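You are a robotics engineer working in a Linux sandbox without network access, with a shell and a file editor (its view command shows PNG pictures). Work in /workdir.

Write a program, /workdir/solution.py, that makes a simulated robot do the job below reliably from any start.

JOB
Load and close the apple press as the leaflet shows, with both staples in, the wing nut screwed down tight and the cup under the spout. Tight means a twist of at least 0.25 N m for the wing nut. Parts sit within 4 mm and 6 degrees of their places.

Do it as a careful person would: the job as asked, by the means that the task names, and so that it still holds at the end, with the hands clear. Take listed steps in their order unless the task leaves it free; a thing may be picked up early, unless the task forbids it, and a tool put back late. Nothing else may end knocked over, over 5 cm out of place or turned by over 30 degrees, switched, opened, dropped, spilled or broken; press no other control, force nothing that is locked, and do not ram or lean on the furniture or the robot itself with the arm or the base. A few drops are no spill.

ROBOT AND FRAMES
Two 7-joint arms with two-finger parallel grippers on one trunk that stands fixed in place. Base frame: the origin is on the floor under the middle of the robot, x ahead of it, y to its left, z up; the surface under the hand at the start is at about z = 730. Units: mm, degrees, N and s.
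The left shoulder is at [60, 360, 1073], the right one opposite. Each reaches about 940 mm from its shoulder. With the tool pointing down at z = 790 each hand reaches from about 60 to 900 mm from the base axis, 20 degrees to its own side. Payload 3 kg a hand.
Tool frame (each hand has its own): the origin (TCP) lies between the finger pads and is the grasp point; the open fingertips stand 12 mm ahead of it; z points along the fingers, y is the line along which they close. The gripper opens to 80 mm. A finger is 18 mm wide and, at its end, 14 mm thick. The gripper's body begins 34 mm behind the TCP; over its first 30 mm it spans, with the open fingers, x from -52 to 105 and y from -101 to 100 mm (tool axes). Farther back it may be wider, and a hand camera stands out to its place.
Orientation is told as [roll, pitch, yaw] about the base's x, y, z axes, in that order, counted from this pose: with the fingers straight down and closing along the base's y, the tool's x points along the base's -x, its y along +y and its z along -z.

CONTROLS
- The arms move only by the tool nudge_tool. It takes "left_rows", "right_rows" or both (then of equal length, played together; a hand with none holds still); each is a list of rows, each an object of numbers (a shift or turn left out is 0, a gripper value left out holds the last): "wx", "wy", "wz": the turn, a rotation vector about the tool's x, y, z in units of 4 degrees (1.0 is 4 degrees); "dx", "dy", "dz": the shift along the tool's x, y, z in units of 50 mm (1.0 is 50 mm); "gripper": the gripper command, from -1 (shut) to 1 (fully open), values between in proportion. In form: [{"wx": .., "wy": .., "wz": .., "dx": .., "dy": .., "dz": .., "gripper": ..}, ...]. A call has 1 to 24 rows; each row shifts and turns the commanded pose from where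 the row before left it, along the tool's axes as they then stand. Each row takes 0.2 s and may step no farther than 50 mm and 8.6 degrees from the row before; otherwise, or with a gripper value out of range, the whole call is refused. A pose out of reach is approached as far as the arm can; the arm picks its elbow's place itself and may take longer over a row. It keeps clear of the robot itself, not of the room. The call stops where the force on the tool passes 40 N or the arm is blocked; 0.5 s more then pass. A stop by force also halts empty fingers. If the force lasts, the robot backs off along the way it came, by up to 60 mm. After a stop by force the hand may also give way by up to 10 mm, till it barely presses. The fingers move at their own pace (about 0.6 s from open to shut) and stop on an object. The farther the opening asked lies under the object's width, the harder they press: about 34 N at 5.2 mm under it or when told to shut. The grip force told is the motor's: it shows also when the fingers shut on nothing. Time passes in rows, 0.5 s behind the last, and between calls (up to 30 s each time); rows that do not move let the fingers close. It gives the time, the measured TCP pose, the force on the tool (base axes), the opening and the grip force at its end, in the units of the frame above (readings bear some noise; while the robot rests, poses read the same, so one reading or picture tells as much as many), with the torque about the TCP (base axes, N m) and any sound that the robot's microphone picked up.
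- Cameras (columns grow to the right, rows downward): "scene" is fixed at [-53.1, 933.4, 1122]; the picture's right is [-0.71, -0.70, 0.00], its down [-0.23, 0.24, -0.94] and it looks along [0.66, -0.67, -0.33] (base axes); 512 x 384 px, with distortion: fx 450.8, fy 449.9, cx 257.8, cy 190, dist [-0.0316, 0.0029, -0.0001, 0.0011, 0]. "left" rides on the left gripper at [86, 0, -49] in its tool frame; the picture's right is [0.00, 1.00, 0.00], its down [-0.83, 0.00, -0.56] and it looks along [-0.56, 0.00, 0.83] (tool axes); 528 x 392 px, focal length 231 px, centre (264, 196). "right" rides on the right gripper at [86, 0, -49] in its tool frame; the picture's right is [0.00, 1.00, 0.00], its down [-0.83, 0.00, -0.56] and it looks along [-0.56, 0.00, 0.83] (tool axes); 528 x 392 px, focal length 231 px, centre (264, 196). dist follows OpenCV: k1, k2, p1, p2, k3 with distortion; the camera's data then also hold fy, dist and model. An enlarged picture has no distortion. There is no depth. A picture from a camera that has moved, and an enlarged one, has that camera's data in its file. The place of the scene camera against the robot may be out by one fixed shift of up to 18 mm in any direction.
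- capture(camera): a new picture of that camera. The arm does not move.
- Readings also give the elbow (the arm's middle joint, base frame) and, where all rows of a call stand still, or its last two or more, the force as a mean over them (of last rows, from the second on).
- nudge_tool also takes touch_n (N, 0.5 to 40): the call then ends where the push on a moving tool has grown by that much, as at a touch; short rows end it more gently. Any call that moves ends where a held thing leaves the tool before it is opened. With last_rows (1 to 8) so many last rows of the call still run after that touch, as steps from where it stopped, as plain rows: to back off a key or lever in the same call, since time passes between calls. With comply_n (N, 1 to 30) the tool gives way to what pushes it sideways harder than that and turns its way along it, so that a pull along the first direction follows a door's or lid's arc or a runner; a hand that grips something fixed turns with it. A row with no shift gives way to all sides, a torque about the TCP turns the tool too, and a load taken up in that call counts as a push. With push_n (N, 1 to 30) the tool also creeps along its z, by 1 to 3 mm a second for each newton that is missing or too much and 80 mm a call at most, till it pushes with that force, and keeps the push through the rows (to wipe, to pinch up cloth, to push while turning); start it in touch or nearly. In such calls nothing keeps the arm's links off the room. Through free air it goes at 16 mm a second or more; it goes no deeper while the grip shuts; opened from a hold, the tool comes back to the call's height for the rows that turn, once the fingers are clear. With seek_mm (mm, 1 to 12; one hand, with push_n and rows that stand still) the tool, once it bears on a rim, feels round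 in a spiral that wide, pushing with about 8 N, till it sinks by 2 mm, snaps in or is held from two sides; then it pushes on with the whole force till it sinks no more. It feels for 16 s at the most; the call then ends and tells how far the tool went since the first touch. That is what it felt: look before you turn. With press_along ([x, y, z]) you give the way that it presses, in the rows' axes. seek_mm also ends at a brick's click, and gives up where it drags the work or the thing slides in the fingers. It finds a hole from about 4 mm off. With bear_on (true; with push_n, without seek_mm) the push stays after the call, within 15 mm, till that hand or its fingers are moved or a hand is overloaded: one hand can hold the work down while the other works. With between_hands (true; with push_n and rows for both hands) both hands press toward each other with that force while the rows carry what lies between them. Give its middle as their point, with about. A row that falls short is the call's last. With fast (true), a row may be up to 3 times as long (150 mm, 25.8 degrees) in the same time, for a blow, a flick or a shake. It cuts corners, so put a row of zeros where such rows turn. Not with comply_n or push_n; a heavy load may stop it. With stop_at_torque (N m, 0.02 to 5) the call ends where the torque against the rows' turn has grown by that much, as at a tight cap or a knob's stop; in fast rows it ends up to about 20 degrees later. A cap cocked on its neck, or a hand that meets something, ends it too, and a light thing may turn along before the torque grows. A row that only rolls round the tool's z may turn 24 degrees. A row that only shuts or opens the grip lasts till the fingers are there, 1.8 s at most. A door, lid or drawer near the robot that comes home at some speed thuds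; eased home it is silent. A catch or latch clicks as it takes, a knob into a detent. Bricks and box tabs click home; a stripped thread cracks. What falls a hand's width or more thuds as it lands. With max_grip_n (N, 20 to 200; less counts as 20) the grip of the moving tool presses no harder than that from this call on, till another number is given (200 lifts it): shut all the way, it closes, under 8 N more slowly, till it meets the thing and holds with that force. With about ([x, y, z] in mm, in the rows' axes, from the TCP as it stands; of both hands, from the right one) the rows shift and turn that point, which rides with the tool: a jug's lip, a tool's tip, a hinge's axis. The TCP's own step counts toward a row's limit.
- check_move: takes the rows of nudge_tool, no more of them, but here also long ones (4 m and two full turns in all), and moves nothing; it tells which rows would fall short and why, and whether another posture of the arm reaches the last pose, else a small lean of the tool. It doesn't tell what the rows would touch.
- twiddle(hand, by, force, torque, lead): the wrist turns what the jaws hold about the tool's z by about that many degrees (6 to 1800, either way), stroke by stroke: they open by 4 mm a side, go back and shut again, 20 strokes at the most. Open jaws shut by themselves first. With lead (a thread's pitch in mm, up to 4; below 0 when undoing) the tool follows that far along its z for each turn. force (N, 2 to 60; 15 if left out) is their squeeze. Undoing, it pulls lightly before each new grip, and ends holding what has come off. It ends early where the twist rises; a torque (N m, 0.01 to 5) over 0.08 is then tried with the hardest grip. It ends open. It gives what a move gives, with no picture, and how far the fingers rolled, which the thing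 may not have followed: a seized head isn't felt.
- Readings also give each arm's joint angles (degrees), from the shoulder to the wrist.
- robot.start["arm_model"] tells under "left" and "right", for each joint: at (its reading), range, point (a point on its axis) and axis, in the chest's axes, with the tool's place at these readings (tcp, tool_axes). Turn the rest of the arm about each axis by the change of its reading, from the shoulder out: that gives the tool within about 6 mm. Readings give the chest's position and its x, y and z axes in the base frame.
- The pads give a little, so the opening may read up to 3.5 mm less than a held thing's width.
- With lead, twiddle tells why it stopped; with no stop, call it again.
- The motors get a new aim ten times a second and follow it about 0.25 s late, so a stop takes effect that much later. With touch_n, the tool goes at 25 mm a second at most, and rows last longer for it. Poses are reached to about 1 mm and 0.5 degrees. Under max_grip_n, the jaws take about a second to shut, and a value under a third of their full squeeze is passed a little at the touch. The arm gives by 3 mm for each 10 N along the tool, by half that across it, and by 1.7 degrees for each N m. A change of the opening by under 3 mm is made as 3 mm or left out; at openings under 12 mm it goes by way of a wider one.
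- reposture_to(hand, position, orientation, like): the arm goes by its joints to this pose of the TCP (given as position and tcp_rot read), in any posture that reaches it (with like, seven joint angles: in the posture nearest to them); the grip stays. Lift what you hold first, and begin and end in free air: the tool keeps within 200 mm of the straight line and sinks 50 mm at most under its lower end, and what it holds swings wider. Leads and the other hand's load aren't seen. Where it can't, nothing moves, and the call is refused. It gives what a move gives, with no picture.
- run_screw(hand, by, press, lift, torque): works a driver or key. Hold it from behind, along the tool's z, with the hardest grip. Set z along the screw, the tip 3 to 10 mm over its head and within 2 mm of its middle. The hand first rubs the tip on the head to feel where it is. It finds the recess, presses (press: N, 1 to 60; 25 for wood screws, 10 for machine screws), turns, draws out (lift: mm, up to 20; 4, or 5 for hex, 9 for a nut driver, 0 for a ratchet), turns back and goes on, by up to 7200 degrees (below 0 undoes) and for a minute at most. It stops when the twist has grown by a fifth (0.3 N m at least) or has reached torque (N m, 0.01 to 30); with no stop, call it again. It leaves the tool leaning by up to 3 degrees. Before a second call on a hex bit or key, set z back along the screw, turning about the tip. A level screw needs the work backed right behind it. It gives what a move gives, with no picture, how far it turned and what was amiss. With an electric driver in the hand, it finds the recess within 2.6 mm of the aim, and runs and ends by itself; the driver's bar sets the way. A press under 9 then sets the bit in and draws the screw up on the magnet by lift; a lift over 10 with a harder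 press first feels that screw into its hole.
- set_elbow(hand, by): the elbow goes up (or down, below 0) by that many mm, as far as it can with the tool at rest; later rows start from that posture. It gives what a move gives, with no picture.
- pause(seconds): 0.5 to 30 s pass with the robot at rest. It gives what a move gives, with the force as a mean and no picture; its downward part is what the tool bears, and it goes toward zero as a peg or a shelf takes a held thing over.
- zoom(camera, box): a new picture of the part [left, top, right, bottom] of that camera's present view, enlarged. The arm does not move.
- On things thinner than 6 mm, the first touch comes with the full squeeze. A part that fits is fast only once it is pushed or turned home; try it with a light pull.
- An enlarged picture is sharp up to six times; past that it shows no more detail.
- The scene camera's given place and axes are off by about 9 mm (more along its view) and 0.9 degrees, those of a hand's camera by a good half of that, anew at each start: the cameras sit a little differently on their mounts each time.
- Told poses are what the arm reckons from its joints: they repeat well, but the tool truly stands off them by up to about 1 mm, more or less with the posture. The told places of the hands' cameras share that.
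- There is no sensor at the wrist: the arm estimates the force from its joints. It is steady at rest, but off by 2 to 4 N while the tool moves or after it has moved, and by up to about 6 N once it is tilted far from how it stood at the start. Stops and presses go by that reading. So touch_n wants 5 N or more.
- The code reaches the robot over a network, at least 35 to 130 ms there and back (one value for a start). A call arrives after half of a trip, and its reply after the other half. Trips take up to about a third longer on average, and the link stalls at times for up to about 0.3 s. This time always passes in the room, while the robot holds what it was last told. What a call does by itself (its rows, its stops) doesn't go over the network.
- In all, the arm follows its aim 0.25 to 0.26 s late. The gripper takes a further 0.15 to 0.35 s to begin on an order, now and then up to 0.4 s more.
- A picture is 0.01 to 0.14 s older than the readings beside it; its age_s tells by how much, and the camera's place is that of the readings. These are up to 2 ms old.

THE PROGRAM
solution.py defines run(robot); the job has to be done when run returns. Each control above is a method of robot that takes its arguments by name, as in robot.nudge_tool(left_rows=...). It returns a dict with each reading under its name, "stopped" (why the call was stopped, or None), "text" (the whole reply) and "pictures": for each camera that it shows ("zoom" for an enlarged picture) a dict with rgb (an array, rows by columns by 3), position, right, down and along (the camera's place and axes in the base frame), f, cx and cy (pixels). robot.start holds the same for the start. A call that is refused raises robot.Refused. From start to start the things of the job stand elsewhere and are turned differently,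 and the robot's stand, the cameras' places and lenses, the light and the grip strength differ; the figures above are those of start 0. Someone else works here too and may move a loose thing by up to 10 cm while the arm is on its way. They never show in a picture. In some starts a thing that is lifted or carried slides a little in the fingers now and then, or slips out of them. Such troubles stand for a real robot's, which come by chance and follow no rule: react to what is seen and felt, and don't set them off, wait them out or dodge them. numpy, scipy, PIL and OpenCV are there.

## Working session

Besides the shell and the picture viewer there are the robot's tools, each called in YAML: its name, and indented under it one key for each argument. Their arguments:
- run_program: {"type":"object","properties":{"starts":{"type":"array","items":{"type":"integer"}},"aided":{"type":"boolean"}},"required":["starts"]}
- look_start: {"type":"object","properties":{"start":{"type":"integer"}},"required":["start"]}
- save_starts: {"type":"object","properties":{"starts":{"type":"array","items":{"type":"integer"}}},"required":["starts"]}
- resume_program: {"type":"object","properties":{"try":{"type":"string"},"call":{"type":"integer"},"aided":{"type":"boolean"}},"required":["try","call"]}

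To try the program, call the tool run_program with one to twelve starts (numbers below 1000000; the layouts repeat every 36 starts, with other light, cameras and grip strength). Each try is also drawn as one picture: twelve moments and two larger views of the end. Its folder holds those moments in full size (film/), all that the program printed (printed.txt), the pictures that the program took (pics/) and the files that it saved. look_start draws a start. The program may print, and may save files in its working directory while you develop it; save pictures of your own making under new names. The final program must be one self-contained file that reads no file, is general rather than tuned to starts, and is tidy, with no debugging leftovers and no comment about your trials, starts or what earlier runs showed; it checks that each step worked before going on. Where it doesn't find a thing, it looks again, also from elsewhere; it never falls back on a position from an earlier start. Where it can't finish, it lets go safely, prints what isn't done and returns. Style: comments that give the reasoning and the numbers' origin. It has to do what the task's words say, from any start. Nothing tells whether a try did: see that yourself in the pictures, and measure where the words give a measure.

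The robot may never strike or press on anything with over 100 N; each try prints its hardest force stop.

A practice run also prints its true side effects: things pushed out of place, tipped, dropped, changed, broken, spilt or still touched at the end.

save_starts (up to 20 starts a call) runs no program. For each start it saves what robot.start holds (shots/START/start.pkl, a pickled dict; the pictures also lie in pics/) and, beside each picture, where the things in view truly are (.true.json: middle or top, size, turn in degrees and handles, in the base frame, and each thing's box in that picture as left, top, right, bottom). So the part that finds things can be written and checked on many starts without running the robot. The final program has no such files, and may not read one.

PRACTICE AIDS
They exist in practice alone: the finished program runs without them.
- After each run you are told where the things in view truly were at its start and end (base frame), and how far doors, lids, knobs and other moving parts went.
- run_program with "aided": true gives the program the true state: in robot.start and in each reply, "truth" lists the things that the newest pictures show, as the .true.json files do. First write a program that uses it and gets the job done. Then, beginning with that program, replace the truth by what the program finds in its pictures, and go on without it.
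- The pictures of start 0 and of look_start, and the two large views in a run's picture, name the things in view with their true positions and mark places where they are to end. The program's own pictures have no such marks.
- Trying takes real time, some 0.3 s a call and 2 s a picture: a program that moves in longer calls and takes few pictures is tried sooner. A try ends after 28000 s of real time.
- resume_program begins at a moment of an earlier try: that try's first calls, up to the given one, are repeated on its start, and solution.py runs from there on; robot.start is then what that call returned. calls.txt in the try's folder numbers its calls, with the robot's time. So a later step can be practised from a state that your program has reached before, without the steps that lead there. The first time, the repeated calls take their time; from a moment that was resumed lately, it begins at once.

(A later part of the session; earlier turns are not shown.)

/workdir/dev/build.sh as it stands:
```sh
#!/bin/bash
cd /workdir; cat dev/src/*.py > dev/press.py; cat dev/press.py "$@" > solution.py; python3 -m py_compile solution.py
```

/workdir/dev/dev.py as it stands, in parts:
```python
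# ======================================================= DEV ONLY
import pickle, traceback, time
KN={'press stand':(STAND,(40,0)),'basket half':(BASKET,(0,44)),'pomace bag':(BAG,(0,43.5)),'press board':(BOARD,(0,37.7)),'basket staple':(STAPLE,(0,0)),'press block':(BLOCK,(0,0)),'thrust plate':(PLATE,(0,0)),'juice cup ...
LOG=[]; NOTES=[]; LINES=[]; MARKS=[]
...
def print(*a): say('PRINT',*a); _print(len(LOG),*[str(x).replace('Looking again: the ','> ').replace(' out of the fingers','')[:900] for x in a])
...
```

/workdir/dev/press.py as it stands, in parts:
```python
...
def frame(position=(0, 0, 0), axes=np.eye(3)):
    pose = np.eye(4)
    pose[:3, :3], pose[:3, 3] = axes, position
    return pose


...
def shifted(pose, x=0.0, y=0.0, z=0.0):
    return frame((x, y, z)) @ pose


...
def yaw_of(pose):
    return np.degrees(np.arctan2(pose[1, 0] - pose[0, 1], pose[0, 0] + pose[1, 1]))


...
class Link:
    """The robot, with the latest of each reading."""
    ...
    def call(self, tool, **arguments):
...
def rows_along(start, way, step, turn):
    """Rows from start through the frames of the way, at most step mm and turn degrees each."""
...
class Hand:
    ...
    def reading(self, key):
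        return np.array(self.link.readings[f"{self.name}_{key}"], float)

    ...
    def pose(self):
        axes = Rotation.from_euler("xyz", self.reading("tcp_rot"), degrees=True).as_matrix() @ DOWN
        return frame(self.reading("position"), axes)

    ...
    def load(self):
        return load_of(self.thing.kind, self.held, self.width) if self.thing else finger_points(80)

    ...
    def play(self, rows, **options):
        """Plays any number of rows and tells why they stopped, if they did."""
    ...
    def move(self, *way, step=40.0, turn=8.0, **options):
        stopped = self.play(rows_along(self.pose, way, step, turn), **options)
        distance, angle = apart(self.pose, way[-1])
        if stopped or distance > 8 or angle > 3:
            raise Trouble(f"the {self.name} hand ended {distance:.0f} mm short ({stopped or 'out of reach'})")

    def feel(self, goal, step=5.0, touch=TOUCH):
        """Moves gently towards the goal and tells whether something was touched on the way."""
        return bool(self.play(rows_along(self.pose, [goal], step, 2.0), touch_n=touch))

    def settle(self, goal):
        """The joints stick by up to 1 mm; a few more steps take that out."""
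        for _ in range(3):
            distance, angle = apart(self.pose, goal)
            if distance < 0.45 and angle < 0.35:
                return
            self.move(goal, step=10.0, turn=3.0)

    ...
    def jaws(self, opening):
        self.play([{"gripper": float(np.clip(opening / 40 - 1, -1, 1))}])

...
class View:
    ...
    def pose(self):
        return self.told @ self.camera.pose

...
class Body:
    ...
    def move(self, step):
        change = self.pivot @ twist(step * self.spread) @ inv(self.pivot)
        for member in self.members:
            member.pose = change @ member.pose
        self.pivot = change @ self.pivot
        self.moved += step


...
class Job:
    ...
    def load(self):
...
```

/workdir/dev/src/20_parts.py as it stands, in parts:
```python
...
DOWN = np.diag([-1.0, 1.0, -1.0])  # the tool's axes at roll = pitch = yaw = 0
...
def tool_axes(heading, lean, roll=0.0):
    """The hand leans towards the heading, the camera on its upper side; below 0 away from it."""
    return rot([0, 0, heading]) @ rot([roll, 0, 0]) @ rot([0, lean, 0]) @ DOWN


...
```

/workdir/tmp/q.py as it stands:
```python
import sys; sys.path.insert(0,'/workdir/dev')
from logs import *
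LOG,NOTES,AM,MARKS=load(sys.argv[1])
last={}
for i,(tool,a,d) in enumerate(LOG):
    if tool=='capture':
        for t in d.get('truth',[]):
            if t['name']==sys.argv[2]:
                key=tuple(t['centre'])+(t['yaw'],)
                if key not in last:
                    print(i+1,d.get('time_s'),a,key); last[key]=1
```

run_program:
  starts: [144,151]
  aided: true

```text
start 144: the program ran to its end; ended at 346 s after 162 calls; force stops 0; side effects: none; picture: runs/030_start144/film.png
truly, at the start (base frame, mm): press stand middle [591.0, 139.0, 854.0], turned -92.0 degrees; basket half middle [393.0, 391.0, 774.0], turned 170.0 degrees; pomace bag middle [857.0, 457.0, 767.0], turned -70.0 degrees; press board middle [636.0, -147.0, 744.0], turned -75.0 degrees; basket staple middle [658.0, 661.0, 764.0], turned -58.0 degrees; press block middle [526.0, -132.0, 741.0], turned 173.0 degrees; press block middle [413.0, 106.0, 741.0], turned 165.0 degrees; basket half middle [858.0, 221.0, 774.0], turned -102.0 degrees; pomace bag middle [652.0, 436.0, 767.0], turned 105.0 degrees; press board middle [747.0, -122.0, 744.0], turned -90.0 degrees; basket staple middle [605.0, 628.0, 764.0], turned -58.0 degrees; press block middle [350.0, -44.0, 741.0], turned 17.0 degrees; press block middle [597.0, -281.0, 741.0], turned -96.0 degrees; thrust plate middle [504.0, -362.0, 740.0], turned 175.0 degrees; juice cup middle [368.0, 652.0, 752.0], turned -159.0 degrees; wing nut middle [647.0, -375.0, 745.0], turned -33.0 degrees
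truly, at the end (base frame, mm): press stand middle [591.0, 139.0, 854.0], turned -92.0 degrees; basket half middle [393.0, 391.0, 774.0], turned 170.0 degrees; pomace bag middle [857.0, 457.0, 767.0], turned -70.0 degrees; press board middle [636.0, -147.0, 744.0], turned -75.0 degrees; basket staple middle [658.0, 661.0, 764.0], turned -58.0 degrees; press block middle [526.0, -131.0, 741.0], turned 173.0 degrees; press block middle [413.0, 106.0, 741.0], turned 165.0 degrees; basket half middle [858.0, 221.0, 774.0], turned -102.0 degrees; pomace bag middle [652.0, 436.0, 767.0], turned 105.0 degrees; press board middle [747.0, -122.0, 744.0], turned -90.0 degrees; basket staple middle [605.0, 628.0, 764.0], turned -58.0 degrees; press block middle [350.0, -44.0, 741.0], turned 17.0 degrees; press block middle [597.0, -281.0, 741.0], turned -96.0 degrees; thrust plate middle [419.0, -272.0, 740.0], turned -45.0 degrees; juice cup middle [368.0, 652.0, 752.0], turned -159.0 degrees; wing nut middle [647.0, -375.0, 745.0], turned -33.0 degrees
109 > thrust plate was DROPPED.
145 GIVE reached
156 Looking again: end.
162 The press is loaded and closed, the wing nut is tight and the cup is under the spout.

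start 151: the program ran to its end; ended at 604 s after 292 calls; force stops 0; side effects: ap plate on the floor; picture: runs/030_start151/film.png
truly, at the start (base frame, mm): press stand middle [585.0, 135.0, 854.0], turned -90.0 degrees; basket half middle [378.0, 217.0, 774.0], turned -103.0 degrees; pomace bag middle [773.0, 344.0, 767.0], turned 75.0 degrees; press board middle [640.0, -149.0, 744.0], turned -86.0 degrees; basket staple middle [701.0, 645.0, 764.0], turned -69.0 degrees; press block middle [321.0, -80.0, 741.0], turned -110.0 degrees; press block middle [432.0, -206.0, 741.0], turned -90.0 degrees; basket half middle [564.0, 418.0, 774.0], turned -66.0 degrees; pomace bag middle [832.0, 595.0, 767.0], turned -31.0 degrees; press board middle [747.0, -149.0, 744.0], turned -97.0 degrees; basket staple middle [643.0, 623.0, 764.0], turned -69.0 degrees; press block middle [517.0, -115.0, 741.0], turned 132.0 degrees; press block middle [497.0, -272.0, 741.0], turned 92.0 degrees; thrust plate middle [659.0, -289.0, 740.0], turned -95.0 degrees; juice cup middle [309.0, 528.0, 752.0], turned 26.0 degrees; wing nut middle [766.0, -333.0, 745.0], turned 120.0 degrees
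truly, at the end (base frame, mm): press stand middle [585.0, 135.0, 854.0], turned -90.0 degrees; basket half middle [378.0, 217.0, 774.0], turned -103.0 degrees; pomace bag middle [773.0, 344.0, 767.0], turned 75.0 degrees; press board middle [640.0, -149.0, 744.0], turned -86.0 degrees; basket staple middle [701.0, 645.0, 764.0], turned -69.0 degrees; press block middle [321.0, -80.0, 741.0], turned -110.0 degrees; press block middle [432.0, -206.0, 741.0], turned -90.0 degrees; basket half middle [564.0, 418.0, 774.0], turned -66.0 degrees; pomace bag middle [832.0, 595.0, 767.0], turned -31.0 degrees; press board middle [747.0, -149.0, 744.0], turned -97.0 degrees; basket staple middle [643.0, 623.0, 764.0], turned -69.0 degrees; press block middle [517.0, -115.0, 741.0], turned 132.0 degrees; press block middle [497.0, -272.0, 741.0], turned 92.0 degrees; juice cup middle [309.0, 528.0, 752.0], turned 26.0 degrees; wing nut middle [766.0, -333.0, 745.0], turned 120.0 degrees
74 > thrust plate was DROPPED.
104 > jaws shut to 0 mm on the thrust plate, not to 74.
136 > jaws shut to 0 mm on the thrust plate, not to 74.
163 > jaws shut to 0 mm on the thrust plate, not to 74.
192 > jaws shut to 0 mm on the thrust plate, not to 74.
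289 Giving up: the thrust plate is not to be seen.
292 Not done, since these are not in place: thrust plate.
```

```bash
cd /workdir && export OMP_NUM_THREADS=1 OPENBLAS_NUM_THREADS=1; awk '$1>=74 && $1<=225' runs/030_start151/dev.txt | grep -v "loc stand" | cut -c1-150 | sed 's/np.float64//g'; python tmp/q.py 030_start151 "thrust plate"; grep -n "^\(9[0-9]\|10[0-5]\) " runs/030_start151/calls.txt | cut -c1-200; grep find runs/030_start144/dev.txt
```

```text
74 PRINT Looking again: the thrust plate was DROPPED.
77 look around thrust plate [653.0, -298.0, 860.0]
91    find thrust plate 3 s [((1.0), 1, [564.0, -440.0, 740.0], 'err [-1.6, -1.8, 0.0] 0.0 tilt 180.0/180')]
91 missing []
91 == thrust plate rest 1 right lean 0 roll 0.0 skew 0 cost 3.5 MEET z264 lean 0 place [564.0, -440.0, 740.0] grip [0.0, -33.0, 2.0] t 178.2
97      loc thrust plate 0.9 169 by [0.6, -0.7, -0.0] 0.0 err [-1.0, -2.5, -0.0] 0.0 tilt 180.0/180
97      loc thrust plate 0.9 169 by [0.0, -0.2, -0.3] 0.3 err [-1.0, -2.8, -0.3] -0.0 tilt 179.7/180
103      loc thrust plate 0.82 195 by [-0.0, -0.3, -0.0] 0.0 err [-1.0, -2.8, -0.0] 0.0 tilt 180.0/180
104 PRINT Looking again: the jaws shut to 0 mm on the thrust plate, not to 74.
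107 look around thrust plate [565.0, -441.0, 740.0]
123      loc thrust plate 0.19 461 by [0.3, -11.6, -0.0] 0.0 err [0.3, 6.9, -0.0] 0.0 tilt 180.0/180
123    find thrust plate 3 s [((1.0), 1, [564.0, -460.0, 740.0], 'err [-0.9, -1.5, 0.0] 0.0 tilt 180.0/180')]
123 missing []
123 == thrust plate rest 1 right lean 0 roll 0.0 skew 0 cost 3.5 MEET z266 lean 0 place [564.0, -460.0, 740.0] grip [-17.0, -29.0, 2.0] t 243.0
125       reposture right 
129      loc thrust plate 0.87 170 by [-0.3, -0.4, 0.0] 0.0 err [-1.2, -1.9, 0.0] -0.0 tilt 180.0/180
129      loc thrust plate 0.89 169 by [0.1, -0.3, -0.5] 0.4 err [-1.1, -2.1, -0.5] 0.0 tilt 179.6/180
135      loc thrust plate 0.89 188 by [0.4, 0.2, 0.0] 0.0 err [-0.8, -1.7, 0.0] 0.0 tilt 180.0/180
136 PRINT Looking again: the jaws shut to 0 mm on the thrust plate, not to 74.
139 look around thrust plate [564.0, -461.0, 740.0]
152      loc thrust plate 0.1 456 by [4.4, -4.8, 0.0] 0.0 err [-5.9, 12.3, 0.0] 0.0 tilt 180.0/180
152      loc thrust plate 0.31 453 by [6.8, -7.1, -2.2] 5.7 err [1.0, 5.3, -2.2] 0.0 tilt 174.3/180
152    find thrust plate 3 s [((1.1), 1, [573.0, -479.0, 740.0], 'err [-1.0, -0.7, 0.0] 0.0 tilt 180.0/180')]
152 missing []
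152 == thrust plate rest 1 right lean 0 roll 0.0 skew 0 cost 3.6 MEET z264 lean 0 place [573.0, -479.0, 740.0] grip [-16.0, -29.0, 2.0] t 300.2
157      loc thrust plate 0.96 190 by [-0.4, 0.2, 0.0] 0.0 err [-1.4, -0.5, 0.0] 0.0 tilt 180.0/180
157      loc thrust plate 0.97 195 by [-0.0, 0.0, -0.2] 0.2 err [-1.4, -0.5, -0.2] 0.0 tilt 179.8/180
162      loc thrust plate 0.82 279 by [0.2, 0.2, 0.0] 0.0 err [-1.2, -0.3, 0.0] 0.0 tilt 180.0/180
163 PRINT Looking again: the jaws shut to 0 mm on the thrust plate, not to 74.
166 look around thrust plate [573.0, -478.0, 740.0]
169       reposture right 
180      loc thrust plate 0.13 460 by [6.3, -6.6, 0.0] 0.0 err [-4.1, 9.9, 0.0] 0.0 tilt 180.0/180
180    find thrust plate 2 s [((1.11), 1, [582.0, -496.0, 740.0], 'err [-1.1, -0.7, 0.0] 0.0 tilt 180.0/180')]
180 missing []
180 == thrust plate rest 1 right lean 0 roll 0.0 skew 0 cost 3.6 MEET z266 lean 0 place [582.0, -496.0, 740.0] grip [0.0, -33.0, 2.0] t 357.9
185      loc thrust plate 0.93 195 by [0.0, 0.2, 0.0] 0.0 err [-1.0, -0.5, 0.0] 0.0 tilt 180.0/180
185      loc thrust plate 0.97 194 by [-0.0, 0.1, -0.5] 0.5 err [-1.1, -0.4, -0.5] 0.0 tilt 179.8/180
191      loc thrust plate 0.8 270 by [-0.3, 0.3, 0.0] 0.0 err [-1.3, -0.2, 0.0] 0.0 tilt 180.0/180
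192        heard: thud
192 PRINT Looking again: the jaws shut to 0 mm on the thrust plate, not to 74.
195 look around thrust plate [582.0, -495.0, 740.0]
209      loc thrust plate 0.06 459 by [-0.3, 1.4, 0.0] 0.0 err [-269.4, 791.9, 730.0] 0.0 tilt 180.0/0
209      loc thrust plate 0.06 457 by [-0.2, 0.6, -0.4] 0.8 err [-269.5, 792.4, 729.6] 0.0 tilt 179.2/0
209    find thrust plate 2 s []
209 missing ['thrust plate']
209 survey
9 None {'camera': 'right'} (659.0, -289.0, 740.0, -95.0)
64 None {'camera': 'right'} (658.0, -289.0, 780.0, -95.0)
81 None {'camera': 'right'} (566.0, -438.0, 740.0, 91.0)
113 None {'camera': 'right'} (565.0, -459.0, 740.0, 89.0)
143 None {'camera': 'right'} (574.0, -478.0, 740.0, 88.0)
171 None {'camera': 'right'} (583.0, -495.0, 740.0, 89.0)
200 None {'camera': 'right'} (851.0, -1286.0, 10.0, 57.0)
90:90 178.2 s nudge_tool
91:91 178.2 s capture
92:92 187.9 s check_move
93:93 193.3 s nudge_tool
94:94 194.7 s nudge_tool
95:95 194.7 s check_move
96:96 195.5 s nudge_tool
97:97 195.6 s capture
98:98 196.5 s nudge_tool
99:99 199.3 s nudge_tool
100:100 200.1 s nudge_tool
101:101 200.8 s nudge_tool
102:102 201.7 s nudge_tool
103:103 201.7 s capture
104:104 203.4 s nudge_tool
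105:105 204.6 s nudge_tool
46    find wing nut 1 s []
84    find wing nut 116 s [(np.float64(1.08), 0, [646.0, -376.0, 745.0], 'err [-0.9, -0.9, 0.0] 0.1 tilt 0.0/0')]
128    find thrust plate 2 s [(np.float64(1.15), 0, [450.0, -233.0, 740.0], 'err [-1.0, -0.2, 0.0] -0.0 tilt 0.0/0')]
```

```bash
cd /workdir && cat > dev/x.py <<'EOF'

def run(robot):
    robot.start['arm_model']=pickle.load(open('/workdir/runs/030_start151/log.pkl','rb'))[2] if 0 else AM
    link=Link(robot); h=Hand(link,'right'); f=lambda v:np.round(np.array(v,float),1).tolist()
    def plate():
        r=link.call('capture',camera='right'); return [(t['centre'],t['tilt']) for t in r['truth'] if t['name']=='thrust plate']
    c=np.array(plate()[0][0]); d=(c-h.pose[:3,3])*[1,1,0]; print(f(h.pose[:3,3]),c,f(d)); d=h.pose[:3,0]*np.sign(h.pose[:3,0]@d)
    h.move(shifted(h.pose,*d*12),step=2.); print('slid',f(h.pose[:3,3]),plate(),h.width)
    for w in (77,74,0):
        h.jaws(w); print(w,h.width,h.reading('grip_force'),plate())
        if h.width<60: return
    h.move(shifted(h.pose,z=40),step=5.); print('up',h.width,plate())
EOF
python - <<'EOF'
import pickle
am=pickle.load(open('/workdir/runs/030_start151/log.pkl','rb'))[2]
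open('/workdir/dev/am.py','w').write('import pickle\nAM='+repr(am)+'\n')
EOF
./dev/build.sh dev/am.py dev/x.py && python -c "import solution"
```

```text
(no output)
```

resume_program:
  try: "030_start151"
  call: 103
  aided: true

```text
start 151: the program crashed; ended at 209 s after 10 calls; force stops 0; side effects: none; picture: runs/031_start151/film.png
truly, at the start (base frame, mm): press stand middle [585.0, 135.0, 854.0], turned -90.0 degrees; basket half middle [378.0, 217.0, 774.0], turned -103.0 degrees; pomace bag middle [773.0, 344.0, 767.0], turned 75.0 degrees; press board middle [640.0, -149.0, 744.0], turned -86.0 degrees; basket staple middle [701.0, 645.0, 764.0], turned -69.0 degrees; press block middle [321.0, -80.0, 741.0], turned -110.0 degrees; press block middle [432.0, -206.0, 741.0], turned -90.0 degrees; basket half middle [564.0, 418.0, 774.0], turned -66.0 degrees; pomace bag middle [832.0, 595.0, 767.0], turned -31.0 degrees; press board middle [747.0, -149.0, 744.0], turned -97.0 degrees; basket staple middle [643.0, 623.0, 764.0], turned -69.0 degrees; press block middle [517.0, -115.0, 741.0], turned 132.0 degrees; press block middle [497.0, -272.0, 741.0], turned 92.0 degrees; thrust plate middle [659.0, -289.0, 740.0], turned -95.0 degrees; juice cup middle [309.0, 528.0, 752.0], turned 26.0 degrees; wing nut middle [766.0, -333.0, 745.0], turned 120.0 degrees
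truly, at the end (base frame, mm): press stand middle [585.0, 135.0, 854.0], turned -90.0 degrees; basket half middle [378.0, 217.0, 774.0], turned -103.0 degrees; pomace bag middle [773.0, 344.0, 767.0], turned 75.0 degrees; press board middle [640.0, -149.0, 744.0], turned -86.0 degrees; basket staple middle [701.0, 645.0, 764.0], turned -69.0 degrees; press block middle [321.0, -80.0, 741.0], turned -110.0 degrees; press block middle [432.0, -206.0, 741.0], turned -90.0 degrees; basket half middle [564.0, 418.0, 774.0], turned -66.0 degrees; pomace bag middle [832.0, 595.0, 767.0], turned -31.0 degrees; press board middle [747.0, -149.0, 744.0], turned -97.0 degrees; basket staple middle [643.0, 623.0, 764.0], turned -69.0 degrees; press block middle [517.0, -115.0, 741.0], turned 132.0 degrees; press block middle [497.0, -272.0, 741.0], turned 92.0 degrees; thrust plate middle [563.0, -469.0, 742.0], turned 93.0 degrees; juice cup middle [309.0, 528.0, 752.0], turned 26.0 degrees; wing nut middle [766.0, -333.0, 745.0], turned 120.0 degrees
[564.9, -407.6, 748.2] [ 566. -438.  740.] [1.1, -30.4, -0.0]
slid [565.0, -419.6, 748.5] [([566.0, -443.0, 740.0], 180)] 79.9
77 79.9 15.9 [([566.0, -443.0, 740.0], 180)]
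74 79.9 15.9 [([566.0, -443.0, 740.0], 180)]
0 79.9 26.6 [([566.0, -443.0, 740.0], 180)]
Traceback (most recent call last):
  File "solution.py", line 2313, in run
    h.move(shifted(h.pose,z=40),step=5.); print('up',h.width,plate())
    ~~~~~~^^^^^^^^^^^^^^^^^^^^^^^^^^^^^^
  File "solution.py", line 1185, in move
    raise Trouble(f"the {self.name} hand ended {distance:.0f} mm short ({stopped or 'out of reach'})")
<run_path>.Trouble: the right hand ended 7 mm short (stopped in row 7 (right hand): the held thing left the tool; the commanded pose is now the measured one)
```

```bash
cd /workdir && cat > dev/x.py <<'EOF'

def run(robot):
    robot.start['arm_model']=AM
    link=Link(robot); h=Hand(link,'right'); f=lambda v:np.round(np.array(v,float),1).tolist(); ims=[]
    def plate():
        r=link.call('capture',camera='right'); ims.append(r['pictures']['right']['rgb']); return [(t['centre'],t['tilt']) for t in r['truth'] if t['name']=='thrust plate']
    c=np.array(plate()[0][0]); d=(c-h.pose[:3,3])*[1,1,0]; d=h.pose[:3,0]*np.sign(h.pose[:3,0]@d)
    h.move(shifted(h.pose,*d*12),step=2.); print('slid',f(h.pose[:3,3]),plate(),h.width)
    h.jaws(0); print(h.width,h.reading('grip_force'),plate())
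    for k in range(9):
        s=h.play(rows_along(h.pose,[shifted(h.pose,z=4)],2.,2.)); print('up',f(h.pose[:3,3]),h.width,plate(),(s or '')[:60])
    cv2.imwrite('m.png',np.vstack([np.hstack(ims[i:i+3]) for i in (0,3,6,9)])[...,::-1])
EOF
./dev/build.sh dev/am.py dev/x.py && python -c "import solution"
```

```text
(no output)
```

resume_program:
  try: "030_start151"
  call: 103
  aided: true

```text
start 151: the program ran to its end; ended at 216 s after 23 calls; force stops 0; side effects: none; picture: runs/032_start151/film.png
truly, at the start (base frame, mm): press stand middle [585.0, 135.0, 854.0], turned -90.0 degrees; basket half middle [378.0, 217.0, 774.0], turned -103.0 degrees; pomace bag middle [773.0, 344.0, 767.0], turned 75.0 degrees; press board middle [640.0, -149.0, 744.0], turned -86.0 degrees; basket staple middle [701.0, 645.0, 764.0], turned -69.0 degrees; press block middle [321.0, -80.0, 741.0], turned -110.0 degrees; press block middle [432.0, -206.0, 741.0], turned -90.0 degrees; basket half middle [564.0, 418.0, 774.0], turned -66.0 degrees; pomace bag middle [832.0, 595.0, 767.0], turned -31.0 degrees; press board middle [747.0, -149.0, 744.0], turned -97.0 degrees; basket staple middle [643.0, 623.0, 764.0], turned -69.0 degrees; press block middle [517.0, -115.0, 741.0], turned 132.0 degrees; press block middle [497.0, -272.0, 741.0], turned 92.0 degrees; thrust plate middle [659.0, -289.0, 740.0], turned -95.0 degrees; juice cup middle [309.0, 528.0, 752.0], turned 26.0 degrees; wing nut middle [766.0, -333.0, 745.0], turned 120.0 degrees
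truly, at the end (base frame, mm): press stand middle [585.0, 135.0, 854.0], turned -90.0 degrees; pomace bag middle [773.0, 344.0, 767.0], turned 75.0 degrees; basket staple middle [701.0, 645.0, 764.0], turned -69.0 degrees; basket half middle [564.0, 418.0, 774.0], turned -66.0 degrees; pomace bag middle [832.0, 595.0, 767.0], turned -31.0 degrees; press board middle [747.0, -149.0, 744.0], turned -97.0 degrees; basket staple middle [643.0, 623.0, 764.0], turned -69.0 degrees; thrust plate middle [552.0, -451.0, 740.0], turned 87.0 degrees; juice cup middle [309.0, 528.0, 752.0], turned 26.0 degrees; wing nut middle [766.0, -333.0, 745.0], turned 120.0 degrees; leaflet middle [919.0, -150.0, 863.0], turned -90.0 degrees
slid [564.6, -419.0, 748.3] [([565.0, -442.0, 740.0], 180)] 79.9
79.9 26.3 [([566.0, -442.0, 740.0], 180)]
up [564.7, -419.4, 751.5] 79.5 [([565.0, -442.0, 742.0], 175)] 
up [564.6, -419.2, 756.2] 79.2 [([565.0, -441.0, 744.0], 166)] 
up [564.7, -419.7, 759.8] 78.5 [([565.0, -441.0, 746.0], 159)] 
up [565.5, -419.1, 763.7] 77.5 [([566.0, -441.0, 747.0], 152)] 
up [565.5, -419.0, 768.6] 76.2 [([566.0, -442.0, 751.0], 147)] 
up [564.9, -419.6, 772.8] 75.9 [([566.0, -442.0, 754.0], 143)] 
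up [564.7, -419.5, 776.6] 75.9 [([565.0, -441.0, 756.0], 138)] 
up [564.4, -419.4, 780.0] 0.3 [([552.0, -451.0, 740.0], 179)] stopped in row 2 (right hand): the held thing left the tool;
up [564.6, -419.6, 784.5] 0.0 [([552.0, -451.0, 740.0], 180)]
```

```bash
cd /workdir && cat > dev/x.py <<'EOF'

def run(robot):
    robot.start['arm_model']=AM
    link=Link(robot); h=Hand(link,'right'); f=lambda v:np.round(np.array(v,float),1).tolist(); ims=[]
    def plate():
        r=link.call('capture',camera='right'); ims.append(r['pictures']['right']['rgb']); return [(t['centre'],t['tilt']) for t in r['truth'] if t['name']=='thrust plate']
    c=np.array(plate()[0][0]); c[2]=730; c[1]-=1.5; print(f(h.reading('tcp_rot')),f(h.joints))
    hd=yaw_of(h.pose@frame(axes=DOWN)); hd=0 if abs(hd)<100 else 180; s=1 if hd==0 else -1
    A=tool_axes(hd,0,38*s)
    def tool(a,z,deep=5.5): return frame(c+[0,a,z],A)@frame((0,40*s,deep-12))
    h.move(shifted(h.pose,z=30)); h.move(tool(-56,80)); h.move(tool(-56,24)); print(h.feel(tool(-56,14.4),step=2.)); h.settle(tool(-56,14.4)); print(plate())
    h.move(tool(-41,14.4),step=2.); print(plate())
    for th in range(10,125,12):
        t=np.radians(th)
        a,z=(17-61*np.cos(t)+14.4*np.sin(t),61*np.sin(t)+14.4*np.cos(t)) if th<28 else (47.6-88*np.cos(t),88*np.sin(t))
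        h.move(tool(a+3+th/20,z,5.5+np.clip((th-45)/3,0,8)),step=4.); print(th,plate())
    cv2.imwrite('m.png',np.vstack([np.hstack(ims[i:i+3]) for i in (1,4,7,10)])[...,::-1])
EOF
./dev/build.sh dev/am.py dev/x.py && python -c "import solution"
```

```text
(no output)
```

resume_program:
  try: "030_start151"
  call: 97
  aided: true

```text
start 151: the program ran to its end; ended at 221 s after 28 calls; force stops 0; side effects: none; picture: runs/033_start151/film.png
truly, at the start (base frame, mm): press stand middle [585.0, 135.0, 854.0], turned -90.0 degrees; basket half middle [378.0, 217.0, 774.0], turned -103.0 degrees; pomace bag middle [773.0, 344.0, 767.0], turned 75.0 degrees; press board middle [640.0, -149.0, 744.0], turned -86.0 degrees; basket staple middle [701.0, 645.0, 764.0], turned -69.0 degrees; press block middle [321.0, -80.0, 741.0], turned -110.0 degrees; press block middle [432.0, -206.0, 741.0], turned -90.0 degrees; basket half middle [564.0, 418.0, 774.0], turned -66.0 degrees; pomace bag middle [832.0, 595.0, 767.0], turned -31.0 degrees; press board middle [747.0, -149.0, 744.0], turned -97.0 degrees; basket staple middle [643.0, 623.0, 764.0], turned -69.0 degrees; press block middle [517.0, -115.0, 741.0], turned 132.0 degrees; press block middle [497.0, -272.0, 741.0], turned 92.0 degrees; thrust plate middle [659.0, -289.0, 740.0], turned -95.0 degrees; juice cup middle [309.0, 528.0, 752.0], turned 26.0 degrees; wing nut middle [766.0, -333.0, 745.0], turned 120.0 degrees
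truly, at the end (base frame, mm): press stand middle [585.0, 135.0, 854.0], turned -90.0 degrees; basket half middle [378.0, 217.0, 774.0], turned -103.0 degrees; pomace bag middle [773.0, 344.0, 767.0], turned 75.0 degrees; press board middle [640.0, -149.0, 744.0], turned -86.0 degrees; basket staple middle [701.0, 645.0, 764.0], turned -69.0 degrees; press block middle [321.0, -80.0, 741.0], turned -110.0 degrees; press block middle [432.0, -206.0, 741.0], turned -90.0 degrees; basket half middle [564.0, 418.0, 774.0], turned -66.0 degrees; pomace bag middle [832.0, 595.0, 767.0], turned -31.0 degrees; press board middle [747.0, -149.0, 744.0], turned -97.0 degrees; basket staple middle [643.0, 623.0, 764.0], turned -69.0 degrees; press block middle [517.0, -115.0, 741.0], turned 132.0 degrees; press block middle [497.0, -272.0, 741.0], turned 92.0 degrees; thrust plate middle [568.0, -418.0, 740.0], turned 89.0 degrees; juice cup middle [309.0, 528.0, 752.0], turned 26.0 degrees; wing nut middle [766.0, -333.0, 745.0], turned 120.0 degrees
[-0.1, 0.3, -88.7] [43.3, 31.3, -44.3, 132.7, 44.3, 31.7, 52.4]
False
[([566.0, -438.0, 740.0], 180)]
[([566.0, -436.0, 740.0], 180)]
10 [([567.0, -432.0, 743.0], 169)]
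22 [([568.0, -429.0, 746.0], 156)]
34 [([568.0, -418.0, 740.0], 180)]
46 [([568.0, -418.0, 740.0], 180)]
58 [([568.0, -418.0, 740.0], 180)]
70 [([568.0, -418.0, 740.0], 180)]
82 [([568.0, -418.0, 740.0], 180)]
94 [([568.0, -418.0, 740.0], 180)]
106 [([568.0, -418.0, 740.0], 180)]
118 [([568.0, -418.0, 740.0], 180)]
```

```bash
cd /workdir && ls && wc -l dev/src/*.py && cat dev/x.py
```

```text
__pycache__
dev
pics
runs
shots
solution.py
start0
tmp
   204 dev/src/10_geometry.py
   350 dev/src/20_parts.py
   540 dev/src/30_planning.py
   152 dev/src/40_hands.py
   442 dev/src/50_vision.py
   611 dev/src/60_job.py
  2299 total

def run(robot):
    robot.start['arm_model']=AM
    link=Link(robot); h=Hand(link,'right'); f=lambda v:np.round(np.array(v,float),1).tolist(); ims=[]
    def plate():
        r=link.call('capture',camera='right'); ims.append(r['pictures']['right']['rgb']); return [(t['centre'],t['tilt']) for t in r['truth'] if t['name']=='thrust plate']
    c=np.array(plate()[0][0]); c[2]=730; c[1]-=1.5; print(f(h.reading('tcp_rot')),f(h.joints))
    hd=yaw_of(h.pose@frame(axes=DOWN)); hd=0 if abs(hd)<100 else 180; s=1 if hd==0 else -1
    A=tool_axes(hd,0,38*s)
    def tool(a,z,deep=5.5): return frame(c+[0,a,z],A)@frame((0,40*s,deep-12))
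    h.move(shifted(h.pose,z=30)); h.move(tool(-56,80)); h.move(tool(-56,24)); print(h.feel(tool(-56,14.4),step=2.)); h.settle(tool(-56,14.4)); print(plate())
    h.move(tool(-41,14.4),step=2.); print(plate())
    for th in range(10,125,12):
        t=np.radians(th)
        a,z=(17-61*np.cos(t)+14.4*np.sin(t),61*np.sin(t)+14.4*np.cos(t)) if th<28 else (47.6-88*np.cos(t),88*np.sin(t))
        h.move(tool(a+3+th/20,z,5.5+np.clip((th-45)/3,0,8)),step=4.); print(th,plate())
    cv2.imwrite('m.png',np.vstack([np.hstack(ims[i:i+3]) for i in (1,4,7,10)])[...,::-1])
```

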